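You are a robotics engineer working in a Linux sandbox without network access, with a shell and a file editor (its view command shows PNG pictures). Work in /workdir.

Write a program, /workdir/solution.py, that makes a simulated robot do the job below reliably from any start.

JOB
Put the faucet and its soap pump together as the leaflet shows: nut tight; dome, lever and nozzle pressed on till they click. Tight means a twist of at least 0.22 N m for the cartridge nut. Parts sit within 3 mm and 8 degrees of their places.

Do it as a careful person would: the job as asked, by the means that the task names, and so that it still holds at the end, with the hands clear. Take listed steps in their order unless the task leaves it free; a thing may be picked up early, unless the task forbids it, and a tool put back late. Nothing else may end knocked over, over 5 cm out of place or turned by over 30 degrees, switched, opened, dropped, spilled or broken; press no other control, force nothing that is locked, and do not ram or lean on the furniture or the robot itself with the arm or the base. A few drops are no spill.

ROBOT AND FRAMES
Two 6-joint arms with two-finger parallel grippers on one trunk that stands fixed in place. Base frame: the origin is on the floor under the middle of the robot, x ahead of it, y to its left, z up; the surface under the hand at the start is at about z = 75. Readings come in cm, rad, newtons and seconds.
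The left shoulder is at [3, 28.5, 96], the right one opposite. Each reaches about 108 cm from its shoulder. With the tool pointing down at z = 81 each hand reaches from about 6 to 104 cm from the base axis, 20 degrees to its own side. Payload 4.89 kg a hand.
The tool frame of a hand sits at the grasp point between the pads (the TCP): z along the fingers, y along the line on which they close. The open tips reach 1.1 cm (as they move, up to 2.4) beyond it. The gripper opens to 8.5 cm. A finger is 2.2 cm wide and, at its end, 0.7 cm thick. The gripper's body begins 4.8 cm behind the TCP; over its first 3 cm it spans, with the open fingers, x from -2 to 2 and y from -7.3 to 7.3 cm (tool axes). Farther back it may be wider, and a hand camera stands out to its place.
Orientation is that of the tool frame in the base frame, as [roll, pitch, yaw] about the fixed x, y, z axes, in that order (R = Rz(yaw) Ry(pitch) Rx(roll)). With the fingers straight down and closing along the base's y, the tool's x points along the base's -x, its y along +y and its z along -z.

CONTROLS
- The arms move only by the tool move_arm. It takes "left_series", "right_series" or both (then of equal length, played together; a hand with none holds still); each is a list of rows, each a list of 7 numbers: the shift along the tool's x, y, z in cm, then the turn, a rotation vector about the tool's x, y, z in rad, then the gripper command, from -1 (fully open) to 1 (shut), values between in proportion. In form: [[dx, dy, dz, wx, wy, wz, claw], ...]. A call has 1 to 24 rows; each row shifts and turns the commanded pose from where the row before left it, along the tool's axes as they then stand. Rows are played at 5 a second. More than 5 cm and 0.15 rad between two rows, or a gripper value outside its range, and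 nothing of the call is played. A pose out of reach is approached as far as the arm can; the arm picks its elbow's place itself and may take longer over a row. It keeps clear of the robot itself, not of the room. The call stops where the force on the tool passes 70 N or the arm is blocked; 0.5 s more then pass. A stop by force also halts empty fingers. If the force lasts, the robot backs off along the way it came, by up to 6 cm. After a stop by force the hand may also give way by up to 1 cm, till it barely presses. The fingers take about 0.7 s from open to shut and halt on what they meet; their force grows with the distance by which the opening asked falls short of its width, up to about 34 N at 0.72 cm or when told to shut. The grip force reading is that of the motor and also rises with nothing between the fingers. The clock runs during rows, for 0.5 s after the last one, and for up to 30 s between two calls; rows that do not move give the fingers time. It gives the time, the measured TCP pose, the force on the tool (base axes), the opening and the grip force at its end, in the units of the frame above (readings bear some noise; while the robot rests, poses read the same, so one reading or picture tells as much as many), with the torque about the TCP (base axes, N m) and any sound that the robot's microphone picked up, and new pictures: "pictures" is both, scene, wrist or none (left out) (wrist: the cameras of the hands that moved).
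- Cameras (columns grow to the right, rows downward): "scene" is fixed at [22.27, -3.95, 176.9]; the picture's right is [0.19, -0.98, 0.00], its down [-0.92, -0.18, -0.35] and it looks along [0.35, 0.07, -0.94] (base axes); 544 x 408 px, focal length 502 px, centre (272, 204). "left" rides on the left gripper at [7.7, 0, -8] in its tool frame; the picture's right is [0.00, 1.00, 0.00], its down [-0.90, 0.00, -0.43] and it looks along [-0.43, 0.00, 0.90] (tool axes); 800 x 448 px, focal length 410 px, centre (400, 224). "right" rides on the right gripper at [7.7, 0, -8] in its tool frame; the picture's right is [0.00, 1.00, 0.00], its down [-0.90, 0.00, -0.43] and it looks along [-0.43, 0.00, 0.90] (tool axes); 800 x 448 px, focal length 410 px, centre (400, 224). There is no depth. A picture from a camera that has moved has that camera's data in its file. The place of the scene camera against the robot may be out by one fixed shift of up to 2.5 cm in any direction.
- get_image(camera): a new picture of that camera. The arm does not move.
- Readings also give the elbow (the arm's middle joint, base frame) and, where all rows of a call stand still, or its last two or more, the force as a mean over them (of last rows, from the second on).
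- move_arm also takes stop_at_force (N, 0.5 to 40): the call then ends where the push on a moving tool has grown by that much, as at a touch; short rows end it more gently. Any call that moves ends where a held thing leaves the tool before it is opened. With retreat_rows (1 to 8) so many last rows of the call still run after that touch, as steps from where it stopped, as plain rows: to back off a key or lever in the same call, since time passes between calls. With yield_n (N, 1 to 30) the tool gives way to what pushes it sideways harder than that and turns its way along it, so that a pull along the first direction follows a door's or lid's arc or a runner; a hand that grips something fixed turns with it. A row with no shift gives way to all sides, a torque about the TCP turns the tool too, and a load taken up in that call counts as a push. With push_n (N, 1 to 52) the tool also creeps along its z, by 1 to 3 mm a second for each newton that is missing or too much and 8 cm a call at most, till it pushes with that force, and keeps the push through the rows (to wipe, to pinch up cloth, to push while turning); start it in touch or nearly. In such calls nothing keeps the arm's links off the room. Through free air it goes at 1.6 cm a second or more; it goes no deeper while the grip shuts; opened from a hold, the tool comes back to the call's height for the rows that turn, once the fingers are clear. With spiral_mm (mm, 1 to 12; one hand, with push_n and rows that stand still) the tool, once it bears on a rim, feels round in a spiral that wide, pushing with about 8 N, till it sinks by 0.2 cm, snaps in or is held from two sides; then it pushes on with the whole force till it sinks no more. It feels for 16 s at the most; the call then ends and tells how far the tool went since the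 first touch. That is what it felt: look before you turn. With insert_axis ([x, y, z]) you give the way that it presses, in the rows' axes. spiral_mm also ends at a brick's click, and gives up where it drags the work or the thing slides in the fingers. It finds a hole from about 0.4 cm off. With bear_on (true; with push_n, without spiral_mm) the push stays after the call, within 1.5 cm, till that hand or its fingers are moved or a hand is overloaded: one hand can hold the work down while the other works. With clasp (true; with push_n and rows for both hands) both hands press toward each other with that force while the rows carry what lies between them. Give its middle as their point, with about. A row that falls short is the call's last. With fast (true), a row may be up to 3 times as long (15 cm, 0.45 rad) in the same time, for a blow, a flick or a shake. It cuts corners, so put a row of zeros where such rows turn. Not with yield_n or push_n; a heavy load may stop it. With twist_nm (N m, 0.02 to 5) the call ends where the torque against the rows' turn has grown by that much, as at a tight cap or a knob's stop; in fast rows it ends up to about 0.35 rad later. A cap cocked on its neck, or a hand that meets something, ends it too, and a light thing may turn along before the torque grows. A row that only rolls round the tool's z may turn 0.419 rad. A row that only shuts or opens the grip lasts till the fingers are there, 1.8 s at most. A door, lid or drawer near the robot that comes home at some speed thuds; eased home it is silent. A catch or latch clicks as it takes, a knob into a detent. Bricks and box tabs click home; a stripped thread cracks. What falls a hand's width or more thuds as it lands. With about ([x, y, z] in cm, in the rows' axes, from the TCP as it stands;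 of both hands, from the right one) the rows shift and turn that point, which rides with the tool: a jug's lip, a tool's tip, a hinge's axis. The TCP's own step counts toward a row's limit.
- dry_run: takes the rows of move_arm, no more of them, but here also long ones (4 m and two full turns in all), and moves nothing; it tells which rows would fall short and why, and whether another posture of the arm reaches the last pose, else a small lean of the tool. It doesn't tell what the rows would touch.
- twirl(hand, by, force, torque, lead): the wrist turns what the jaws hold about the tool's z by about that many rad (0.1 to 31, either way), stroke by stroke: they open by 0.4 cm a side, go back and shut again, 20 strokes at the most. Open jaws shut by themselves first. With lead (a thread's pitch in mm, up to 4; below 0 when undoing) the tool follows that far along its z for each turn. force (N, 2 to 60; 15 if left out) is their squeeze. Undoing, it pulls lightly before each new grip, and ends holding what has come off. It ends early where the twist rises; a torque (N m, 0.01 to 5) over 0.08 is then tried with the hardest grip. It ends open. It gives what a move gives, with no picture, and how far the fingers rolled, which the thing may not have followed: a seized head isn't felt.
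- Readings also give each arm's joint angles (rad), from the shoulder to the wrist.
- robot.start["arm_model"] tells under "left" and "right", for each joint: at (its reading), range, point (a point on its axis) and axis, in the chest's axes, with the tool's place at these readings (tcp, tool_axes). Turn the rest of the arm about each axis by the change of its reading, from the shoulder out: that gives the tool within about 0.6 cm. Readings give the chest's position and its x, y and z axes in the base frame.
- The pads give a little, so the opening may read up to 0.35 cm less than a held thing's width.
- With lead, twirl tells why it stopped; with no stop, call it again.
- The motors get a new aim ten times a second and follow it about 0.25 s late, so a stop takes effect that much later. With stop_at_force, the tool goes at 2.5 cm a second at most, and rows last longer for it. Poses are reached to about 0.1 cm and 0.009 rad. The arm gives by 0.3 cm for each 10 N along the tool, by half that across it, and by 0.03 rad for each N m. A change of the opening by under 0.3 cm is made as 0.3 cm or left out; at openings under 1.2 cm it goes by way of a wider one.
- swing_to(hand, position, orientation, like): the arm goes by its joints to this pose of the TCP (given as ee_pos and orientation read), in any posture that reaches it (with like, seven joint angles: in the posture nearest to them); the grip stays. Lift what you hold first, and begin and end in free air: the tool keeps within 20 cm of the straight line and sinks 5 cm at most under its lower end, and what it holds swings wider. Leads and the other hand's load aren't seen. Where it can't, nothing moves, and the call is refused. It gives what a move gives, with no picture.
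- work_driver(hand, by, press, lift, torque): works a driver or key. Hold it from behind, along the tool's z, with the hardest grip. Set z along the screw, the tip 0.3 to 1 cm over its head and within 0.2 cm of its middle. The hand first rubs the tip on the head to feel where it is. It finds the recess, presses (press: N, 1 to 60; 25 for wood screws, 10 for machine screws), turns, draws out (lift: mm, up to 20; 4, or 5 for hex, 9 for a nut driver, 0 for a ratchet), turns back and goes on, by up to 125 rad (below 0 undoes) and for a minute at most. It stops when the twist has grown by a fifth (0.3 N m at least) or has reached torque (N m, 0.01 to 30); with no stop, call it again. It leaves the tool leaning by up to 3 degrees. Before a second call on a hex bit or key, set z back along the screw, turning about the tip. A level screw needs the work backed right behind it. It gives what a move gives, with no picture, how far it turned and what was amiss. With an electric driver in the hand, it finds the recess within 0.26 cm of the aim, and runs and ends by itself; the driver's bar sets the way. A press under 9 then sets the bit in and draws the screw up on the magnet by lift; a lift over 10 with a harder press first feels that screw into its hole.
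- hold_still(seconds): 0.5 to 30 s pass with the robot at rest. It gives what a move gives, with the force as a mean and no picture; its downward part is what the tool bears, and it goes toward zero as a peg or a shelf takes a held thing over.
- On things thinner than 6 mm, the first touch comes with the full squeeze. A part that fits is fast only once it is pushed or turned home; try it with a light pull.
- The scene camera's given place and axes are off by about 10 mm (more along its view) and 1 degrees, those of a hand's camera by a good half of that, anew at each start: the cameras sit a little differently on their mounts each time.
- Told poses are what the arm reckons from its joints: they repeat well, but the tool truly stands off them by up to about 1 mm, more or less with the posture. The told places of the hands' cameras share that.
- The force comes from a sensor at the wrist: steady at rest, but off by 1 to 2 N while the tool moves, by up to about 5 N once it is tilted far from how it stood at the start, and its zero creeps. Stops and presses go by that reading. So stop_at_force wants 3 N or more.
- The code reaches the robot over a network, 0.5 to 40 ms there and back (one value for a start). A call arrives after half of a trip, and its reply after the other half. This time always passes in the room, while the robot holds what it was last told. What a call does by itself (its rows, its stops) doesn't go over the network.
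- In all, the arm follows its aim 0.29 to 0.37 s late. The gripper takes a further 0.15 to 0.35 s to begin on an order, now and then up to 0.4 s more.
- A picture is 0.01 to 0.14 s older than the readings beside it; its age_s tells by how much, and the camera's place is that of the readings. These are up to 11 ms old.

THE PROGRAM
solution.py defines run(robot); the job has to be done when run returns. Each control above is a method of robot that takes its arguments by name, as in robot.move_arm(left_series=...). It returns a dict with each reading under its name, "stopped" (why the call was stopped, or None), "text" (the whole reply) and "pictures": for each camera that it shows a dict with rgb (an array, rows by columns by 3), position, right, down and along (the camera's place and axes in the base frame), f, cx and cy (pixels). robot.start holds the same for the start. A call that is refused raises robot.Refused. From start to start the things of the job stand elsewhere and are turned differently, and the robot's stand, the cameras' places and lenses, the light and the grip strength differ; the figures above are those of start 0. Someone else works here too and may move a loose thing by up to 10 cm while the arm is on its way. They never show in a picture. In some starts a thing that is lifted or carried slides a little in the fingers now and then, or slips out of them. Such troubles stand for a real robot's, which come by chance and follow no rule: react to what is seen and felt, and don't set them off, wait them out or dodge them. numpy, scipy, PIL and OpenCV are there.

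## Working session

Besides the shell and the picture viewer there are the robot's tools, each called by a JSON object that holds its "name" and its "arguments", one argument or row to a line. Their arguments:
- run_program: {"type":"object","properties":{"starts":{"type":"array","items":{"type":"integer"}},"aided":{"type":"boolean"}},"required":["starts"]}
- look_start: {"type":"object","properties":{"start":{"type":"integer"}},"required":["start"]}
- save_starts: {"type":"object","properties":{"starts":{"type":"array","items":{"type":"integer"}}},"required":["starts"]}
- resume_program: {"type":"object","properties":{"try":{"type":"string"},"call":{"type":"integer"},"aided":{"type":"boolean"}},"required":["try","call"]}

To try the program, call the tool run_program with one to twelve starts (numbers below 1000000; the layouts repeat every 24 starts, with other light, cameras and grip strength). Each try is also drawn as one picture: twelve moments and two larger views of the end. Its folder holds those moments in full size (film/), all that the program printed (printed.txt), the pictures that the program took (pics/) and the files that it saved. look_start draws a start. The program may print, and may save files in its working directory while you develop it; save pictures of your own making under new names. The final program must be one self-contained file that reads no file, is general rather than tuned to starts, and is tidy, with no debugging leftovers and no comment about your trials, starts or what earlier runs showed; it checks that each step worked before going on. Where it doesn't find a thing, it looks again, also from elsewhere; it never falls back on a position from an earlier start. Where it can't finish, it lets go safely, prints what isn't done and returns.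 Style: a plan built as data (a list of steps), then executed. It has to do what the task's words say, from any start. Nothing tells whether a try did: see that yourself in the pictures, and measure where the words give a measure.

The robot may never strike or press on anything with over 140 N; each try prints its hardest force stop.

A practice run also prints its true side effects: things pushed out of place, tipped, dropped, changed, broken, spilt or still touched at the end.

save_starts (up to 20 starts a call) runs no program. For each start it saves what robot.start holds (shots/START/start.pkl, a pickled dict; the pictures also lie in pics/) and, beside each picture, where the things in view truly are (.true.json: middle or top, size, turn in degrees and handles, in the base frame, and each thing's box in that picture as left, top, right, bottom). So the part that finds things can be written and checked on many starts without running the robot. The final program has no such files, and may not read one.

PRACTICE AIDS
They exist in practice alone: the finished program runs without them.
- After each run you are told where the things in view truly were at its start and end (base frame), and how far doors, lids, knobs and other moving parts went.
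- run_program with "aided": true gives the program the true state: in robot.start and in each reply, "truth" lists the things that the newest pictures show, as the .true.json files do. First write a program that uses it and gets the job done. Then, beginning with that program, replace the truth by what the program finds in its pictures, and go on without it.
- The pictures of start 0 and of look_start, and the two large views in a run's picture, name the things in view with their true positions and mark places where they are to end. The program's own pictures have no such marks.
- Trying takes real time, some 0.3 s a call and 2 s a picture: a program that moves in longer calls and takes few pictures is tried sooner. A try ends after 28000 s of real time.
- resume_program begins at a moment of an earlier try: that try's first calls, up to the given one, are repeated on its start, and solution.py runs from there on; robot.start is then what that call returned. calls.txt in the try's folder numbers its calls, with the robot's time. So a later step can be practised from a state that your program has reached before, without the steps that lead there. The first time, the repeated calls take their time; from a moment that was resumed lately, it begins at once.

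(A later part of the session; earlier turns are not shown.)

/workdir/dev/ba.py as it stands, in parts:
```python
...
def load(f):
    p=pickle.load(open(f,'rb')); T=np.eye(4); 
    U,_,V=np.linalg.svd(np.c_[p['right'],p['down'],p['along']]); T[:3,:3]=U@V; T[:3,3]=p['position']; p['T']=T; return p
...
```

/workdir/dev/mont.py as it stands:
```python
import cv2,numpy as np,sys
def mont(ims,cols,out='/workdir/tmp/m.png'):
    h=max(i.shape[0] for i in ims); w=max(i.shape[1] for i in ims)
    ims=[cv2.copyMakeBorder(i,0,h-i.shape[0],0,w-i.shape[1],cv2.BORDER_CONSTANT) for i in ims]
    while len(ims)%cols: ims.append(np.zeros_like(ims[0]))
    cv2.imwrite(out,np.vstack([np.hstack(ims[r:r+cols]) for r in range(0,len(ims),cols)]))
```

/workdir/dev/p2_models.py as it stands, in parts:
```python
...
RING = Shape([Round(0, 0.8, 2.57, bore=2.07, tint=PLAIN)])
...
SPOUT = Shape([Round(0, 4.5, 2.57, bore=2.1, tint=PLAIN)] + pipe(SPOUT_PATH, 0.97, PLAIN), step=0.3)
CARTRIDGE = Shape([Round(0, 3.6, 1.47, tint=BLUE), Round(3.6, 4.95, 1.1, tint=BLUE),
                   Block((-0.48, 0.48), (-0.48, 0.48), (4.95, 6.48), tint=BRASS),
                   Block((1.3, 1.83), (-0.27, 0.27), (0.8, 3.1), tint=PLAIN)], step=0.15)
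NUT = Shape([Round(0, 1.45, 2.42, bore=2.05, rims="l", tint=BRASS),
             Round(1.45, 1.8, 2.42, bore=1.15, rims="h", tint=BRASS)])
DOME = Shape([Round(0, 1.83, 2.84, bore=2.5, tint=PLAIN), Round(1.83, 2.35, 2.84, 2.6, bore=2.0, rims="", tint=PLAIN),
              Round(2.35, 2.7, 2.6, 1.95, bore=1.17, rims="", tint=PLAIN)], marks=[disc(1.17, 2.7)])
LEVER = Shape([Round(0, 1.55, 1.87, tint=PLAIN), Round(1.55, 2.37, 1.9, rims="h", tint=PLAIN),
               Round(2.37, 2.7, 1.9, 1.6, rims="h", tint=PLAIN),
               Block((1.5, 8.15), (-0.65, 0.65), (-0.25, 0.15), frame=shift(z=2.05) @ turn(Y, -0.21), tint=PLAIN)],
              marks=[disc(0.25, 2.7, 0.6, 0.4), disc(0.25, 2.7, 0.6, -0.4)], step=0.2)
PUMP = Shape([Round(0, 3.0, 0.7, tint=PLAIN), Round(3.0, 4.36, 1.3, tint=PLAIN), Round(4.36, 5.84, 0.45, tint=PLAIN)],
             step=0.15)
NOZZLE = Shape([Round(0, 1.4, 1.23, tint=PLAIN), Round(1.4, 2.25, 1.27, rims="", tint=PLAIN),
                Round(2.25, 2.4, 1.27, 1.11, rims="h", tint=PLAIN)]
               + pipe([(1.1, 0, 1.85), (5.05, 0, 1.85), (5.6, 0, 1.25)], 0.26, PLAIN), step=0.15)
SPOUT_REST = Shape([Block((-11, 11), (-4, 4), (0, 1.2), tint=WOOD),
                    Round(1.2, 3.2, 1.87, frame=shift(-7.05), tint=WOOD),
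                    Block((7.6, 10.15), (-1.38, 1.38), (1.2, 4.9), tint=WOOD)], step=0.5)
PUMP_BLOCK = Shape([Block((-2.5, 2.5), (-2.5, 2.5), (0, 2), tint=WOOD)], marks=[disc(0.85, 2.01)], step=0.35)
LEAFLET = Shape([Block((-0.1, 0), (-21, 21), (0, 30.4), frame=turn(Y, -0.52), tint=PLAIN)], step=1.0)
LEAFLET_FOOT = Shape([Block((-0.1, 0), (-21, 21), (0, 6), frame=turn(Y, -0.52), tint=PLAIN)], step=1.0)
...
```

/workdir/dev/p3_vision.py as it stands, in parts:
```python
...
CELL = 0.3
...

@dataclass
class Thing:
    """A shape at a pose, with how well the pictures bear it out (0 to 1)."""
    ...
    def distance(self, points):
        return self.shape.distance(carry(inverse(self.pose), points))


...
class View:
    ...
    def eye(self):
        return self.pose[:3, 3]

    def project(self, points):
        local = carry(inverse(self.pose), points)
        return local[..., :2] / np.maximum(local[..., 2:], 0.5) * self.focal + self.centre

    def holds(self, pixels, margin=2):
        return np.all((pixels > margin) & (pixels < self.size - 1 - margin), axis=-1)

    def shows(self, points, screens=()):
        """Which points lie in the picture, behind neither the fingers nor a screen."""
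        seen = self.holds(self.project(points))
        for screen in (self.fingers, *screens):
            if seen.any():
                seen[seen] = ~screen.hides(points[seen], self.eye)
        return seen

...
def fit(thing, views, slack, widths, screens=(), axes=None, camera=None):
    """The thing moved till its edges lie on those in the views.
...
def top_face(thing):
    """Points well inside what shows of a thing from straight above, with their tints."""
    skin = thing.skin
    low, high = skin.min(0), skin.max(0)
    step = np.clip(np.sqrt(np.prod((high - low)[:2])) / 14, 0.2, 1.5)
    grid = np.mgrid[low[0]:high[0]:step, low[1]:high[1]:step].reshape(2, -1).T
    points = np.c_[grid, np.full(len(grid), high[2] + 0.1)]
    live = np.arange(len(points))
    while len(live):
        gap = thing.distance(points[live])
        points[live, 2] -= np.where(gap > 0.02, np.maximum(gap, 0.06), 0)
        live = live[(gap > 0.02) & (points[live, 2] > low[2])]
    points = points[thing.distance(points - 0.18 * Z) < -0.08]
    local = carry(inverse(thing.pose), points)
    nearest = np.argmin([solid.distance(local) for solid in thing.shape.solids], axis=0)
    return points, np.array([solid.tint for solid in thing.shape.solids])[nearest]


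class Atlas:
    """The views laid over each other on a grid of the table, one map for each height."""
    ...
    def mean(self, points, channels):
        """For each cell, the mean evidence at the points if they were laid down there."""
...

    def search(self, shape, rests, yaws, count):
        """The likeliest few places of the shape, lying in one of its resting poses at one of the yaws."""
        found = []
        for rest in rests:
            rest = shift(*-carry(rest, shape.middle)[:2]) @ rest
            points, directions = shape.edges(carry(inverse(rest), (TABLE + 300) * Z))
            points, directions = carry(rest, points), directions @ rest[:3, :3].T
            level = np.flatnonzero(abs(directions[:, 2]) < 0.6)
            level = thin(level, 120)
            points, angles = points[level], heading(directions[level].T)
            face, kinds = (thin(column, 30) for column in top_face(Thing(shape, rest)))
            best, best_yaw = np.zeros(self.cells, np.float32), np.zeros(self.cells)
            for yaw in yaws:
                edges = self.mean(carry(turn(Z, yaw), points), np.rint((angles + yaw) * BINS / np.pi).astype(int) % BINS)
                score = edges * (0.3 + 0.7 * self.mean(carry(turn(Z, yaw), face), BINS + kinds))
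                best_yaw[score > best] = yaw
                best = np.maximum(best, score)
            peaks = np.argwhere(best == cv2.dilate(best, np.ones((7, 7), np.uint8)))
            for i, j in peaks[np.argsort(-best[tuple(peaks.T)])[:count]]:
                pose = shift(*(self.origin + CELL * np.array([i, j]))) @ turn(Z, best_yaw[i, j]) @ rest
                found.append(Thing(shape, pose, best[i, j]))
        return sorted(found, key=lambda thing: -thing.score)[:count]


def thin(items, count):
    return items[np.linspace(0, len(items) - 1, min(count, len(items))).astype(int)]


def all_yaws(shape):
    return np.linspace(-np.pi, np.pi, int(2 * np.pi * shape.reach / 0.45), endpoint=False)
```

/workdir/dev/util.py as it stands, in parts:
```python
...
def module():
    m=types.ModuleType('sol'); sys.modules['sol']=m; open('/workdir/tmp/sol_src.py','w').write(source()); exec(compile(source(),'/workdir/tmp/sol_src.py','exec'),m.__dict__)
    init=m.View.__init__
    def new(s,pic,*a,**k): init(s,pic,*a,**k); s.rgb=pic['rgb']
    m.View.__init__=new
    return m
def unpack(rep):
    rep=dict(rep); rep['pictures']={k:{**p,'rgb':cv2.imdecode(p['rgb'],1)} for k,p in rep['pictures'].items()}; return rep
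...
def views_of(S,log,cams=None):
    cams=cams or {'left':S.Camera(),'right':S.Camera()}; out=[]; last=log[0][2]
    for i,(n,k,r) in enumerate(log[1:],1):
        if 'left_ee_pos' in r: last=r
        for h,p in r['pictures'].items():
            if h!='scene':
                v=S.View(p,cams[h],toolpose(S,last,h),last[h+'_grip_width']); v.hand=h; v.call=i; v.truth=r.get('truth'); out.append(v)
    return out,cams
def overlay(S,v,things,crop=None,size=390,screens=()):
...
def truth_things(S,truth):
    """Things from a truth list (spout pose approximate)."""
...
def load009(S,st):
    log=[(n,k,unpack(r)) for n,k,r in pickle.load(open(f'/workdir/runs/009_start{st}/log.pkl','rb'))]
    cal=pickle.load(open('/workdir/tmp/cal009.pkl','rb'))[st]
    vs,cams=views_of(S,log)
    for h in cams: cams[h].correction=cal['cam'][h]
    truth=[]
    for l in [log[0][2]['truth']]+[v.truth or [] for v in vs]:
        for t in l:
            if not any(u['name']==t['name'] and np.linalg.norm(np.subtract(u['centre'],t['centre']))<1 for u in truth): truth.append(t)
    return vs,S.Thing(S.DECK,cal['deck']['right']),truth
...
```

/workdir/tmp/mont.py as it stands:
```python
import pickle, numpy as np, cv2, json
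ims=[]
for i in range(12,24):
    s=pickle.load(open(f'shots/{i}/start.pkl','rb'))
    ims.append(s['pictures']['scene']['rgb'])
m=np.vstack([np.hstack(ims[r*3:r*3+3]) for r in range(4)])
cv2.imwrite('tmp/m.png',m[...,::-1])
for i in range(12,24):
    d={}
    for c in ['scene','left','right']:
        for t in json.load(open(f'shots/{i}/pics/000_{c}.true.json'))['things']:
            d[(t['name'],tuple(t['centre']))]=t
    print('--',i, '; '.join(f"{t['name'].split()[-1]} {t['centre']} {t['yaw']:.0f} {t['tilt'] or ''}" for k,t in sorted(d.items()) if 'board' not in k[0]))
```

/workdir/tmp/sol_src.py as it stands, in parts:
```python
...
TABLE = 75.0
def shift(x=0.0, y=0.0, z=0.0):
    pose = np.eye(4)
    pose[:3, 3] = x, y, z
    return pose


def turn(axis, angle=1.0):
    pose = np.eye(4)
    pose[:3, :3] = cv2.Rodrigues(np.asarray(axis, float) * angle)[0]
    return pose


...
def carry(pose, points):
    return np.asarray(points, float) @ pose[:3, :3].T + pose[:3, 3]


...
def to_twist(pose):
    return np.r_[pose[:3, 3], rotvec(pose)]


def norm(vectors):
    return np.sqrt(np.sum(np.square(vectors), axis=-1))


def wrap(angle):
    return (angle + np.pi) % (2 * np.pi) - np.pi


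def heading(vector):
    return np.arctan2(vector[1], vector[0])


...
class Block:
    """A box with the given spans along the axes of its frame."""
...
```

```bash
cd /workdir; python - <<'E'
s=open('dev/p2_models.py').read()
s+='''

@dataclass(frozen=True, eq=False)
class Grip:
    """A round stretch of a part, along the z axis of the frame, that the pads may close on."""
    frame: np.ndarray
    width: float
    reach: float            # how far the fingertips go beyond the frame's origin
    pitches: tuple = (0, 0.26, -0.26, 0.52, -0.52, 0.79, -0.79)
    penalty: float = 0.0


@dataclass(frozen=True, eq=False)
class Kind:
    """A kind of loose thing: the ways it may lie on the bench, and whether it has a front."""
    name: str
    shape: Shape
    keyed: bool = False
    grips: tuple = ()
    rests: tuple = (shift(z=TABLE),)
    slack: tuple = (0.5, 0.5, 0.08, 0.01, 0.01, 0.2)


SPOUT_RESTS = (*(shift(z=TABLE + z) @ turn(Y, dip) for dip, z in ((0, 1.2), (0.18, 0.45), (0.26, 0.66), (0.33, 2.0))),
               *(shift(z=TABLE + 2.5) @ turn(Y, 0.085) @ turn(X, roll) for roll in (np.pi / 2, -np.pi / 2)))
spout_rest = Kind("spout rest", SPOUT_REST, keyed=True)
pump_block = Kind("pump block", PUMP_BLOCK, keyed=True)
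spout = Kind("spout", SPOUT, True, (Grip(shift(z=2.9), 5.1, 1.6),
                                    Grip(shift(6, 0, 3.32) @ turn(Y, 1.173), 1.95, 0.9, (-1.17, -1.37, -1.57), 4.0)),
             SPOUT_RESTS, (0.7, 0.7, 0.5, 0.1, 0.1, 0.1))
nut = Kind("cartridge nut", NUT, False, (Grip(shift(z=0.9), 4.8, 0.6),))
cartridge = Kind("cartridge", CARTRIDGE, True, (Grip(shift(z=4.3), 2.2, 0.45),))
ring = Kind("bearing ring", RING, False, (Grip(shift(z=0.4), 5.1, 0.26), Grip(shift(z=0.55), 5.1, 0.1, penalty=1.0)))
dome = Kind("dome", DOME, False, (Grip(shift(z=1.1), 5.65, 0.7),))
lever = Kind("lever", LEVER, True, (Grip(shift(z=1.3), 3.75, 0.8),))
pump = Kind("soap pump", PUMP, False, (Grip(shift(z=3.7), 2.6, 0.45),))
nozzle = Kind("nozzle", NOZZLE, True, (Grip(shift(z=1.2), 2.5, 0.8),))
LOOSE = (spout_rest, pump_block, spout, nut, cartridge, ring, ring, dome, lever, pump, nozzle)
'''
open('dev/p2_models.py','w').write(s)

s=open('dev/p3_vision.py').read()
s=s.replace('''@dataclass
class Thing:''','''@dataclass(eq=False)
class Thing:''')
s=s.replace('''    def search(self, shape, rests, yaws, count):
        """The likeliest few places of the shape, lying in one of its resting poses at one of the yaws."""
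        found = []
        for rest in rests:
            rest = shift(*-carry(rest, shape.middle)[:2]) @ rest
''','''    def search(self, shape, rests, yaws, count, others=()):
        """The likeliest few places of the shape, in one of its resting poses and clear of the others."""
        found = []
        for rest in rests:
            rest = shift(*-carry(rest, shape.middle)[:2]) @ rest
''')
s=s.replace('''            for i, j in peaks[np.argsort(-best[tuple(peaks.T)])[:count]]:
                pose = shift(*(self.origin + CELL * np.array([i, j]))) @ turn(Z, best_yaw[i, j]) @ rest
                found.append(Thing(shape, pose, best[i, j]))
''','''            likely = (Thing(shape, shift(*(self.origin + CELL * np.array([i, j]))) @ turn(Z, best_yaw[i, j]) @ rest,
                            best[i, j]) for i, j in peaks[np.argsort(-best[tuple(peaks.T)])[:200]])
            found += itertools.islice((thing for thing in likely if gap(thing.skin, others) > -0.45), count)
''')
s=s.replace('''def thin(items, count):''','''def gap(points, things, enough=6.0):
    """The least distance from the points to any of the things, up to enough."""
    for thing in things:
        near = points[norm(points - thing.middle) < thing.shape.reach + enough]
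        if len(near):
            enough = min(enough, thing.distance(near).min())
    return enough


def thin(items, count):''')
s=s.replace("gap = thing.distance(points[live])\n        points[live, 2] -= np.where(gap > 0.02, np.maximum(gap, 0.06), 0)\n        live = live[(gap > 0.02)","drop = thing.distance(points[live])\n        points[live, 2] -= np.where(drop > 0.02, np.maximum(drop, 0.06), 0)\n        live = live[(drop > 0.02)")
open('dev/p3_vision.py','w').write(s)
E
cat > dev/t6.py <<'E'
from util import *
S=module(); 
sh,tn,Y,X,Z=S.shift,S.turn,S.Y,S.X,S.Z
for st in map(int,sys.argv[1:]):
    vs,deck,truth=load009(S,st); T=truth_things(S,truth)
    t0=time.time()
    corners=S.carry(deck.pose,[(-30,-25,0),(-8,25,0)])
    A=S.Atlas(vs,corners.min(0),corners.max(0),[deck],rim=23)
    c=A.search(S.LEAFLET_FOOT,[sh(z=75)],S.heading(deck.pose[:3,0])+np.arange(-.2,.21,.02),3)
    f=[S.fit(S.Thing(S.LEAFLET,t.pose),vs,[1,3,.01,.001,.001,.05],(10,8,6,4,3,2),[deck]) for t in c]
    print('start',st,'leaflet',[(round(float(a.score),2),round(float(b.score),2),S.carry(b.pose,(-9.65,0,0))[:2]) for a,b in zip(c,f)],[t['centre'] for t in truth if t['name']=='faucet leaflet'],round(time.time()-t0,1))
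    leaf=max(f,key=lambda t:t.score); stand=S.Thing(S.LEAFLET_STAND,leaf.pose)
    corners=S.carry(deck.pose,[(-34,-40,0),(32,54,0)])
    A=S.Atlas(vs,corners.min(0),corners.max(0),[deck,stand])
    found=[deck,stand]
    for kind in S.LOOSE:
        shape=kind.shape; t1=time.time(); n=[k for k in dir(S) if getattr(S,k) is shape][0]
        c=A.search(shape,kind.rests,S.all_yaws(shape) if kind.keyed else [0],5,found); t2=time.time()
        res=[]; fs=[]
        for t in c:
            near=sorted([v for v in vs if v.shows(S.thin(t.skin,30),[deck,stand]).mean()>.6],key=lambda v:S.norm(v.eye-t.middle))[:4]
            f=S.fit(t,near,kind.slack,(4,3,2,1.5,1,1),[u for u in found if S.norm(u.middle-t.middle)<u.shape.reach+10]) if near else S.Thing(shape,t.pose); fs.append(f)
            tr=[T[k] for k in T if k.rstrip('2')==n]
            d=min([S.norm(u.middle-f.middle) for u in tr]+[99])
            ya=min([abs(S.wrap(S.heading(u.pose[:3,0])-S.heading(f.pose[:3,0]))) for u in tr]+[9])*kind.keyed
            res.append((f.score,d<2.5,f'{t.score:.2f}>{f.score:.2f}'+(f'({d:.2f},{np.degrees(ya):.0f})' if d<2.5 else '')))
        found.append(max(fs,key=lambda t:t.score)); res.sort(reverse=True)
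        good=[r[2] for r in res if r[1]][:1]; bad=[r[2] for r in res if not r[1]][:1]
        print(f' {n[:6]}',*good,'|',*bad,'' if res[0][1] else 'WRONG!!!',end=';')
    print(round(time.time()-t0))
E
(python dev/t6.py 0 1 2 3 4 7 > tmp/a.txt &  python dev/t6.py 9 11 15 17 20 22 > tmp/b.txt; wait); cat tmp/a.txt tmp/b.txt
```

```text
start 0 leaflet [(0.14, 0.0, array([93.37,  0.07])), (0.13, 0.0, array([93.5 ,  0.68])), (0.12, 0.0, array([94.16, -0.  ]))] [[92.9, 0.1, 88.3]] 2.8
 SPOUT_ 0.60>0.56(0.12,0) | 0.37>0.32 ; PUMP_B 0.76>0.73(0.08,90) | 0.42>0.38 ; SPOUT 0.61>0.47(0.09,0) | 0.29>0.23 ; NUT 0.70>0.82(0.05,0) | 0.27>0.26 ; CARTRI 0.49>0.55(0.16,1) | 0.20>0.13 ; RING 0.80>0.79(0.15,0) | 0.45>0.23 ; RING 0.80>0.79(0.16,0) | 0.45>0.23 ; DOME 0.69>0.64(0.13,0) | 0.26>0.20 ; LEVER 0.71>0.61(0.16,0) | 0.37>0.27 ; PUMP 0.50>0.55(0.14,0) | 0.36>0.16 ; NOZZLE 0.44>0.46(0.08,1) | 0.36>0.22 ;24
start 1 leaflet [(0.13, 0.0, array([83.24, -0.03])), (0.12, 0.0, array([83.96,  0.42])), (0.11, 0.0, array([83.26,  2.42]))] [[82.9, 0.0, 88.3]] 2.8
 SPOUT_ 0.65>0.68(0.13,0) | 0.34>0.25 ; PUMP_B 0.85>0.81(0.09,0) | 0.37>0.29 ; SPOUT 0.62>0.61(0.15,0) | 0.38>0.35 ; NUT 0.74>0.62(0.05,0) | 0.41>0.24 ; CARTRI 0.54>0.52(0.31,103) | 0.21>0.15 ; RING 0.84>0.70(0.07,0) | 0.50>0.22 ; RING 0.84>0.70(0.07,0) | 0.50>0.22 ; DOME 0.73>0.52(0.15,0) | 0.32>0.24 ; LEVER 0.75>0.60(0.15,0) | 0.32>0.29 ; PUMP 0.68>0.67(0.02,0) | 0.32>0.30 ; NOZZLE 0.67>0.55(0.16,1) | 0.42>0.18 ;24
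start 2 leaflet [(0.15, 0.0, array([42.65,  0.58])), (0.14, 0.0, array([44.93, -0.07])), (0.13, 0.0, array([42.99, -4.87]))] [[45.2, 0.0, 88.3]] 2.4
 SPOUT_ 0.68>0.62(0.13,0) | 0.41>0.53 ; PUMP_B 0.90>0.84(0.14,180) | 0.47>0.42 ; SPOUT 0.69>0.63(0.09,1) | 0.38>0.30 ; NUT 0.77>0.81(0.09,0) | 0.44>0.26 ; CARTRI 0.56>0.64(0.15,3) | 0.23>0.15 ; RING 0.84>0.79(0.14,0) | 0.48>0.23 ; RING 0.84>0.79(0.13,0) | 0.48>0.23 ; DOME 0.82>0.63(0.14,0) | 0.30>0.18 ; LEVER 0.78>0.65(0.11,0) | 0.37>0.28 ; PUMP 0.72>0.67(0.18,0) | 0.44>0.29 ; NOZZLE 0.66>0.56(0.07,1) | 0.56>0.32 ;25
start 3 leaflet [(0.14, 0.0, array([ 93.29, -19.95])), (0.13, 0.0, array([ 93.39, -19.57])), (0.13, 0.0, array([ 94.07, -19.59]))] [[92.9, -20.0, 88.3]] 2.1
 SPOUT_ 0.66>0.69(0.08,0) | 0.37>0.39 ; PUMP_B 0.56>0.53(0.10,90) | 0.42>0.41 ; SPOUT 0.62>0.58(0.14,0) | 0.33>0.27 ; NUT 0.75>0.82(0.07,0) | 0.41>0.28 ; CARTRI 0.59>0.61(0.31,83) | 0.20>0.15 ; RING 0.83>0.77(0.12,0) | 0.52>0.32 ; RING 0.83>0.77(0.12,0) | 0.52>0.32 ; DOME 0.67>0.53(0.03,0) | 0.28>0.22 ; LEVER 0.72>0.63(0.16,0) | 0.32>0.38 ; PUMP 0.66>0.72(0.05,0) | 0.37>0.22 ; NOZZLE 0.71>0.56(0.04,0) | 0.44>0.21 ;19
start 4 leaflet [(0.13, 0.0, array([83.86,  0.84])), (0.13, 0.0, array([84.75,  0.76])), (0.12, 0.0, array([84.21, -4.53]))] [[83.4, 0.9, 88.3]] 2.6
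 SPOUT_ 0.69>0.77(0.05,0) | 0.38>0.30 ; PUMP_B 0.87>0.83(0.05,90) | 0.41>0.41 ; SPOUT 0.64>0.56(0.23,89) | ; NUT 0.75>0.77(0.08,0) | 0.44>0.26 ; CARTRI 0.61>0.65(0.12,0) | 0.24>0.13 ; RING 0.78>0.77(0.10,0) | 0.33>0.35 ; RING 0.78>0.76(0.10,0) | 0.33>0.34 ; DOME 0.82>0.63(0.17,0) | 0.41>0.24 ; LEVER 0.74>0.56(0.13,0) | 0.34>0.30 ; PUMP 0.58>0.62(0.04,0) | 0.34>0.31 ; NOZZLE 0.68>0.64(0.07,1) | 0.43>0.29 ;21
start 7 leaflet [(0.14, 0.0, array([99.8 ,  2.31])), (0.12, 0.0, array([99.62,  5.86])), (0.12, 0.0, array([100.6 ,   2.08]))] [[99.5, 2.2, 88.3]] 2.0
 SPOUT_ 0.73>0.77(0.16,0) | 0.37>0.36 ; PUMP_B 0.77>0.80(0.11,90) | 0.42>0.38 ; SPOUT 0.68>0.59(0.17,0) | ; NUT 0.79>0.76(0.08,0) | 0.40>0.28 ; CARTRI 0.61>0.68(0.07,2) | 0.23>0.15 ; RING 0.85>0.79(0.08,0) | 0.61>0.28 ; RING 0.85>0.79(0.09,0) | 0.61>0.28 ; DOME 0.81>0.72(0.12,0) | 0.26>0.29 ; LEVER 0.72>0.70(0.16,0) | 0.33>0.27 ; PUMP 0.61>0.65(0.11,0) | 0.29>0.28 ; NOZZLE 0.75>0.65(0.14,1) | 0.40>0.32 ;19
start 9 leaflet [(0.14, 0.0, array([42.51, -2.34])), (0.14, 0.0, array([44.99, -1.69])), (0.13, 0.0, array([44.96, -2.39]))] [[45.3, -1.6, 88.3]] 2.3
 SPOUT_ 0.58>0.53(0.13,0) | 0.37>0.39 ; PUMP_B 0.84>0.79(0.05,180) | 0.41>0.27 ; SPOUT 0.63>0.57(0.06,0) | 0.35>0.24 ; NUT 0.74>0.76(0.14,0) | 0.38>0.25 ; CARTRI 0.54>0.54(0.27,90) | 0.23>0.14 ; RING 0.91>0.82(0.19,0) | 0.51>0.27 ; RING 0.91>0.82(0.19,0) | 0.51>0.27 ; DOME 0.74>0.68(0.20,0) | 0.28>0.21 ; LEVER 0.69>0.64(0.24,1) | 0.46>0.32 ; PUMP 0.52>0.59(0.10,0) | 0.44>0.24 ; NOZZLE 0.58>0.50(0.07,1) | 0.52>0.28 ;25
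start 11 leaflet [(0.14, 0.0, array([83.65,  1.81])), (0.13, 0.0, array([84.86,  2.14])), (0.11, 0.0, array([84.36, -3.74]))] [[83.3, 1.7, 88.3]] 2.4
 SPOUT_ 0.64>0.61(0.09,0) | 0.39>0.37 ; PUMP_B 0.75>0.73(0.06,90) | 0.43>0.33 ; SPOUT 0.65>0.52(0.11,0) | 0.29>0.26 ; NUT 0.75>0.64(0.04,0) | 0.43>0.27 ; CARTRI 0.58>0.66(0.48,178) | 0.20>0.13 ; RING 0.80>0.74(0.12,0) | 0.52>0.31 ; RING 0.80>0.74(0.12,0) | 0.52>0.31 ; DOME 0.78>0.74(0.13,0) | 0.28>0.21 ; LEVER 0.68>0.56(0.11,0) | 0.35>0.38 ; PUMP 0.51>0.53(0.06,0) | 0.37>0.35 ; NOZZLE 0.55>0.41(0.16,0) | 0.46>0.38 ;24
start 15 leaflet [(0.11, 0.0, array([94.35, -0.6 ])), (0.11, 0.0, array([95.31, -0.88])), (0.1, 0.0, array([94.43, -0.4 ]))] [[94.1, -0.5, 88.3]] 2.5
 SPOUT_ 0.58>0.50(0.17,0) | 0.33>0.27 ; PUMP_B 0.81>0.77(0.18,0) | 0.36>0.32 ; SPOUT 0.62>0.58(0.18,1) | 0.29>0.34 ; NUT 0.75>0.74(0.17,0) | 0.42>0.25 ; CARTRI 0.55>0.53(0.24,98) | 0.19>0.10 ; RING 0.87>0.79(0.15,0) | 0.51>0.25 ; RING 0.87>0.79(0.17,0) | 0.51>0.25 ; DOME 0.72>0.54(0.11,0) | 0.21>0.23 ; LEVER 0.67>0.58(0.08,0) | 0.31>0.41 ; PUMP 0.50>0.53(0.13,0) | 0.27>0.24 ; NOZZLE 0.39>0.41(0.11,0) | 0.38>0.28 ;23
start 17 leaflet [(0.12, 0.0, array([90.67, -2.58])), (0.12, 0.0, array([91.59, -2.62])), (0.11, 0.0, array([90.6, -8.4]))] [[90.3, -2.4, 88.3]] 2.8
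 SPOUT_ 0.62>0.52(0.06,0) | 0.38>0.31 ; PUMP_B 0.64>0.66(0.10,90) | 0.36>0.30 ; SPOUT 0.60>0.44(0.20,91) | ; NUT 0.68>0.37(0.30,0) | 0.39>0.22 ; CARTRI 0.49>0.47(0.41,163) | 0.19>0.10 ; RING 0.73>0.62(0.45,0) | 0.44>0.20 ; RING 0.73>0.63(0.46,0) | 0.44>0.20 ; DOME 0.64>0.47(0.41,0) | 0.26>0.23 ; LEVER 0.58>0.27(0.37,0) | 0.29>0.24 ; PUMP 0.44>0.22(0.29,0) | 0.33>0.25 WRONG!!!; NOZZLE 0.44>0.46(0.05,0) | 0.43>0.39 ;25
start 20 leaflet [(0.14, 0.0, array([96.64,  9.27])), (0.14, 0.0, array([96.65,  9.5 ])), (0.13, 0.0, array([95.8 ,  9.42]))] [[95.3, 9.4, 88.3]] 2.4
 SPOUT_ 0.71>0.68(0.14,0) | 0.38>0.38 ; PUMP_B 0.80>0.79(0.07,90) | 0.41>0.40 ; SPOUT 0.66>0.58(0.10,0) | ; NUT 0.75>0.78(0.15,0) | 0.38>0.24 ; CARTRI 0.59>0.64(0.37,92) | 0.19>0.11 ; RING 0.79>0.77(0.14,0) | 0.56>0.22 ; RING 0.79>0.76(0.14,0) | 0.56>0.22 ; DOME 0.79>0.61(0.13,0) | 0.31>0.24 ; LEVER 0.74>0.66(0.07,0) | 0.40>0.30 ; PUMP 0.59>0.64(0.09,0) | 0.41>0.28 ; NOZZLE 0.58>0.50(0.13,0) | 0.52>0.28 ;23
start 22 leaflet [(0.13, 0.0, array([ 85.55, -11.56])), (0.13, 0.0, array([ 86.69, -11.57])), (0.12, 0.0, array([ 85.64, -11.4 ]))] [[85.3, -11.6, 88.3]] 2.2
 SPOUT_ 0.51>0.58(0.17,0) | 0.37>0.32 ; PUMP_B 0.41>0.48(0.10,0) | 0.41>0.38 ; SPOUT 0.65>0.54(0.31,79) | 0.31>0.25 ; NUT 0.74>0.74(0.12,0) | 0.42>0.25 ; CARTRI 0.51>0.64(0.14,1) | 0.20>0.12 ; RING 0.87>0.77(0.14,0) | 0.29>0.34 ; RING 0.87>0.77(0.14,0) | 0.29>0.34 ; DOME 0.73>0.55(0.09,0) | 0.27>0.24 ; LEVER 0.78>0.66(0.15,0) | 0.35>0.34 ; PUMP 0.71>0.70(0.13,0) | 0.36>0.23 ; NOZZLE 0.76>0.59(0.10,0) | 0.52>0.28 ;20
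```

```bash
cd /workdir; python - <<'E'
s=open('dev/p2_models.py').read()
s=s.replace("Block((-0.1, 0), (-21, 21)","Block((-0.4, 0), (-21, 21)")
open('dev/p2_models.py','w').write(s)
s=open('dev/p3_vision.py').read()
s=s.replace("if gap(thing.skin, others) > -0.45), count)","if not overlaps(thing, others)), count)")
s=s.replace('''def thin(items, count):''','''def overlaps(thing, others):
    skin = thin(thing.skin, 150)
    return any(np.mean(other.distance(skin) < 0.1) > 0.2 for other in others
               if norm(other.middle - thing.middle) < other.shape.reach + thing.shape.reach)


def thin(items, count):''')
open('dev/p3_vision.py','w').write(s)
s=open('dev/t6.py').read()
s=s.replace("        found.append(max(fs","""        bad=[(r[0],i) for i,r in enumerate(res) if not r[1] and r[0]>.33 and kind.grips]
        if bad:
            f=fs[max(bad)[1]]; near=sorted([v for v in vs if v.shows(S.thin(f.skin,30),[deck,stand]).mean()>.6],key=lambda v:S.norm(v.eye-f.middle))
            im=overlay(S,near[0],[f],crop=10,size=300); cv2.putText(im,f'{st} {n} {f.score:.2f} {len(near)}',(5,20),0,.6,(0,0,255),2); cv2.imwrite(f'tmp/bad_{st}_{n}.png',im)
        found.append(max(fs""")
open('dev/t6.py','w').write(s)
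E
rm -f tmp/bad_*; (python dev/t6.py 2 3 4 9 > tmp/a.txt &  python dev/t6.py 11 15 22 20 > tmp/b.txt; wait); grep -h leaflet tmp/a.txt tmp/b.txt; grep -c WRONG tmp/a.txt tmp/b.txt; python -c "
import sys; sys.path.insert(0,'dev')
from util import *
mont([cv2.imread(f) for f in sorted(glob.glob('tmp/bad_*'))],5)"
```

```text
start 2 leaflet [(0.44, 0.29, array([43.6 , -0.01])), (0.4, 0.54, array([44.9 , -0.11])), (0.36, 0.32, array([44.85,  3.38]))] [[45.2, 0.0, 88.3]] 2.8
start 3 leaflet [(0.32, 0.38, array([ 93.38, -20.61])), (0.31, 0.43, array([ 93.27, -19.91])), (0.3, 0.35, array([ 93.37, -25.73]))] [[92.9, -20.0, 88.3]] 2.4
start 4 leaflet [(0.39, 0.41, array([84.68,  0.79])), (0.39, 0.55, array([83.85,  0.93])), (0.38, 0.5, array([83.95,  0.09]))] [[83.4, 0.9, 88.3]] 2.2
start 9 leaflet [(0.4, 0.48, array([44.96, -1.69])), (0.39, 0.24, array([43.72, -1.87])), (0.38, 0.23, array([43.47, -0.26]))] [[45.3, -1.6, 88.3]] 2.6
start 11 leaflet [(0.4, 0.5, array([83.63,  1.82])), (0.39, 0.53, array([83.67,  1.64])), (0.37, 0.39, array([84.33,  1.6 ]))] [[83.3, 1.7, 88.3]] 3.2
start 15 leaflet [(0.32, 0.46, array([94.34, -0.6 ])), (0.31, 0.46, array([94.4, -0.7])), (0.29, 0.35, array([95.13, -0.08]))] [[94.1, -0.5, 88.3]] 2.9
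start 22 leaflet [(0.39, 0.54, array([ 85.53, -11.55])), (0.37, 0.49, array([ 85.58, -11.63])), (0.37, 0.41, array([ 86.41, -11.25]))] [[85.3, -11.6, 88.3]] 2.5
start 20 leaflet [(0.4, 0.59, array([95.8 ,  9.44])), (0.39, 0.4, array([96.7 ,  9.44])), (0.39, 0.41, array([96.67,  9.33]))] [[95.3, 9.4, 88.3]] 2.7
tmp/a.txt:0
tmp/b.txt:0
```

View /workdir/tmp/m.png

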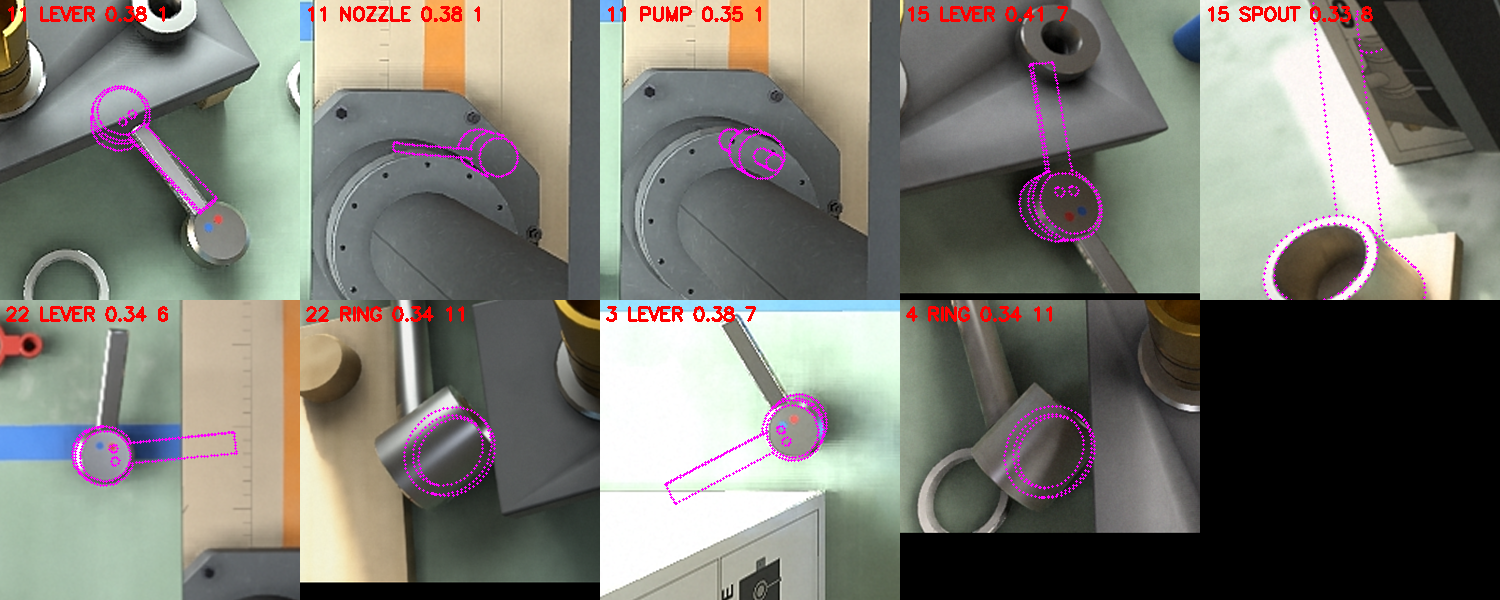

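```bash
cd /workdir; cat > dev/t8.py <<'E'
from util import *
S=module()
out={}
for st in map(int,sys.argv[1:]):
    log=pickle.load(open(f'/workdir/runs/009_start{st}/log.pkl','rb')); log=[(n,k,unpack(r)) for n,k,r in log]
    vs,cams=views_of(S,log); v=vs[0]
    c=S.Atlas([v],(40,-25),(92,20)).search(S.DECK,[S.shift(z=S.DECK_TOP)],S.all_yaws(S.DECK),3)
    deck=max((S.fit(t,[v],[1,1,1,.02,.02,.1],(6,5,4,3,2,1.5)) for t in c),key=lambda t:t.score)
    res={}
    for h in ('right','left'):
        deck.pose=S.shift(*deck.pose[:2,3],S.DECK_TOP)@S.turn(S.Z,S.heading(deck.pose[:3,0]))
        mine=[v for v in vs if v.hand==h and v.holds(v.project(deck.middle),60)]
        far=[v for v in mine if v.eye[2]>110]; close=[v for v in mine if v.eye[2]<110]
        deck=S.fit(deck,far,[1,1,.03,.002,.002,.1],(14,12,10,8,6,5,4,3,2,1.5,1,1),camera=cams[h])
        c0=S.to_twist(cams[h].correction); d0=deck.pose[:3,3]; s0=deck.score
        e=[S.fit(deck,[v],[.5,.5,.01,.002,.002,.02],(6,4,3,2,1.5,1)).pose[:2,3]-deck.pose[:2,3] for v in close]
        deck=S.fit(deck,mine,[1,1,.03,.002,.002,.1],(6,5,4,3,2,1.5,1,1),camera=cams[h])
        e2=[S.fit(deck,[v],[.5,.5,.01,.002,.002,.02],(6,4,3,2,1.5,1)).pose[:2,3]-deck.pose[:2,3] for v in close]
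        print(st,h[0],len(far),round(s0,2),round(deck.score,2),d0,deck.pose[:3,3]-d0,'cam',(S.to_twist(cams[h].correction)-c0)[:3],'close err',S.norm(np.array(e)) if e else '',S.norm(np.array(e2)) if e else '')
        res[h]=deck
    pickle.dump(dict(deck={h:res[h].pose for h in res},cam={h:cams[h].correction for h in cams}),open(f'/workdir/tmp/cal009_{st}.pkl','wb'))
E
(python dev/t8.py 0 1 2 3 4 7 > tmp/a.txt &  python dev/t8.py 9 11 15 17 20 22 > tmp/b.txt; wait); cat tmp/a.txt tmp/b.txt; sed -i "s#cal=pickle.load(open('/workdir/tmp/cal009.pkl','rb'))\[st\]#cal=pickle.load(open(f'/workdir/tmp/cal009_{st}.pkl','rb'))#" dev/util.py
```

```text
0 r 4 0.75 0.76 [66.61 -1.48 81.98] [-0.04 -0.01 -0.01] cam [-0.09  0.15 -0.02] close err [0.11 0.17] [0.01 0.03]
0 l 5 0.75 0.76 [66.56 -1.48 81.99] [ 0.   -0.01 -0.02] cam [0.02 0.01 0.05] close err [0.02 0.03] [0.   0.01]
1 r 4 0.73 0.75 [56.57  3.49 82.  ] [-0.02  0.   -0.01] cam [-0.06  0.   -0.  ] close err [0.04 0.05] [0.01 0.02]
1 l 5 0.74 0.75 [56.4   3.51 82.02] [0.   0.   0.02] cam [-0.03 -0.04 -0.02] close err [0.03 0.03] [0.02 0.  ]
2 r 5 0.78 0.79 [73.5   6.63 81.99] [-0.01 -0.01 -0.01] cam [-0.02  0.09  0.  ] close err [0.04 0.06] [0.01 0.01]
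2 l 3 0.72 0.74 [73.48  6.52 82.  ] [ 0.03  0.01 -0.  ] cam [-0.14 -0.01 -0.02] close err [0.1  0.08] [0.   0.01]
3 r 3 0.81 0.82 [ 66.52 -16.51  82.  ] [ 0.    0.01 -0.  ] cam [ 0.16 -0.03 -0.05] close err [0.07 0.08] [0.01 0.02]
3 l 3 0.77 0.77 [ 66.5  -16.44  82.  ] [ 0. -0. -0.] cam [ 0.01  0.01 -0.  ] close err  
4 r 4 0.77 0.78 [56.45 -1.6  82.  ] [0.02 0.01 0.01] cam [ 0.03  0.   -0.03] close err [0.02 0.04] [0.   0.01]
4 l 5 0.76 0.76 [56.56 -1.56 82.  ] [-0.  0. -0.] cam [0.   0.05 0.01] close err [0.03 0.04] [0.01 0.01]
7 r 4 0.83 0.82 [71.41  3.54 81.99] [ 0.04 -0.02 -0.01] cam [ 0.07  0.03 -0.02] close err [0.05 0.1 ] [0.01 0.03]
7 l 5 0.75 0.76 [71.43  3.56 82.  ] [ 0.   -0.01 -0.01] cam [-0.01  0.03  0.03] close err [0.03 0.03] [0.02 0.01]
9 r 6 0.78 0.78 [73.43 -3.57 81.98] [ 0.01  0.01 -0.04] cam [-0.02  0.03  0.08] close err [0.05 0.02] [0.02 0.01]
9 l 3 0.71 0.73 [73.49 -3.57 82.  ] [0.01 0.   0.  ] cam [-0.03  0.   -0.04] close err [0.01 0.01] [0.   0.01]
11 r 4 0.82 0.82 [56.55  3.6  82.  ] [-0.06 -0.02 -0.01] cam [-0.05  0.07  0.01] close err [0.09 0.11] [0.01 0.03]
11 l 5 0.72 0.72 [56.52  3.45 81.98] [ 0.   -0.   -0.01] cam [0.03 0.01 0.02] close err [0.03 0.02] [0.01 0.  ]
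15 r 4 0.72 0.74 [66.52  3.36 81.98] [-0.06  0.03 -0.03] cam [-0.11 -0.02  0.04] close err [0.11 0.12] [0.02 0.03]
15 l 5 0.69 0.7 [66.55  3.39 81.98] [-0.    0.   -0.01] cam [-0.03  0.07  0.  ] close err [0.03 0.05] [0.01 0.01]
17 r 4 0.73 0.74 [61.49 -1.44 82.  ] [-0.02  0.   -0.01] cam [-0.11 -0.03 -0.04] close err [0.06 0.09] [0.01 0.01]
17 l 5 0.77 0.78 [61.42 -1.59 82.  ] [-0.01  0.    0.01] cam [-0.03  0.01 -0.03] close err [0.01 0.03] [0.01 0.01]
20 r 4 0.78 0.78 [66.57  3.38 82.  ] [-0.04  0.02 -0.01] cam [-0.03 -0.06 -0.04] close err [0.04 0.1 ] [0.01 0.03]
20 l 5 0.77 0.77 [66.58  3.44 81.99] [-0.    0.01 -0.  ] cam [-0.01  0.05 -0.  ] close err [0.05 0.03] [0.02 0.01]
22 r 4 0.74 0.75 [56.44 -6.49 81.99] [ 0.01  0.02 -0.02] cam [ 0.13  0.03 -0.01] close err [0.04 0.07] [0.01 0.01]
22 l 5 0.8 0.8 [56.45 -6.47 82.  ] [ 0.   -0.02 -0.01] cam [ 0.05 -0.02  0.02] close err [0.03 0.05] [0.01 0.01]
```

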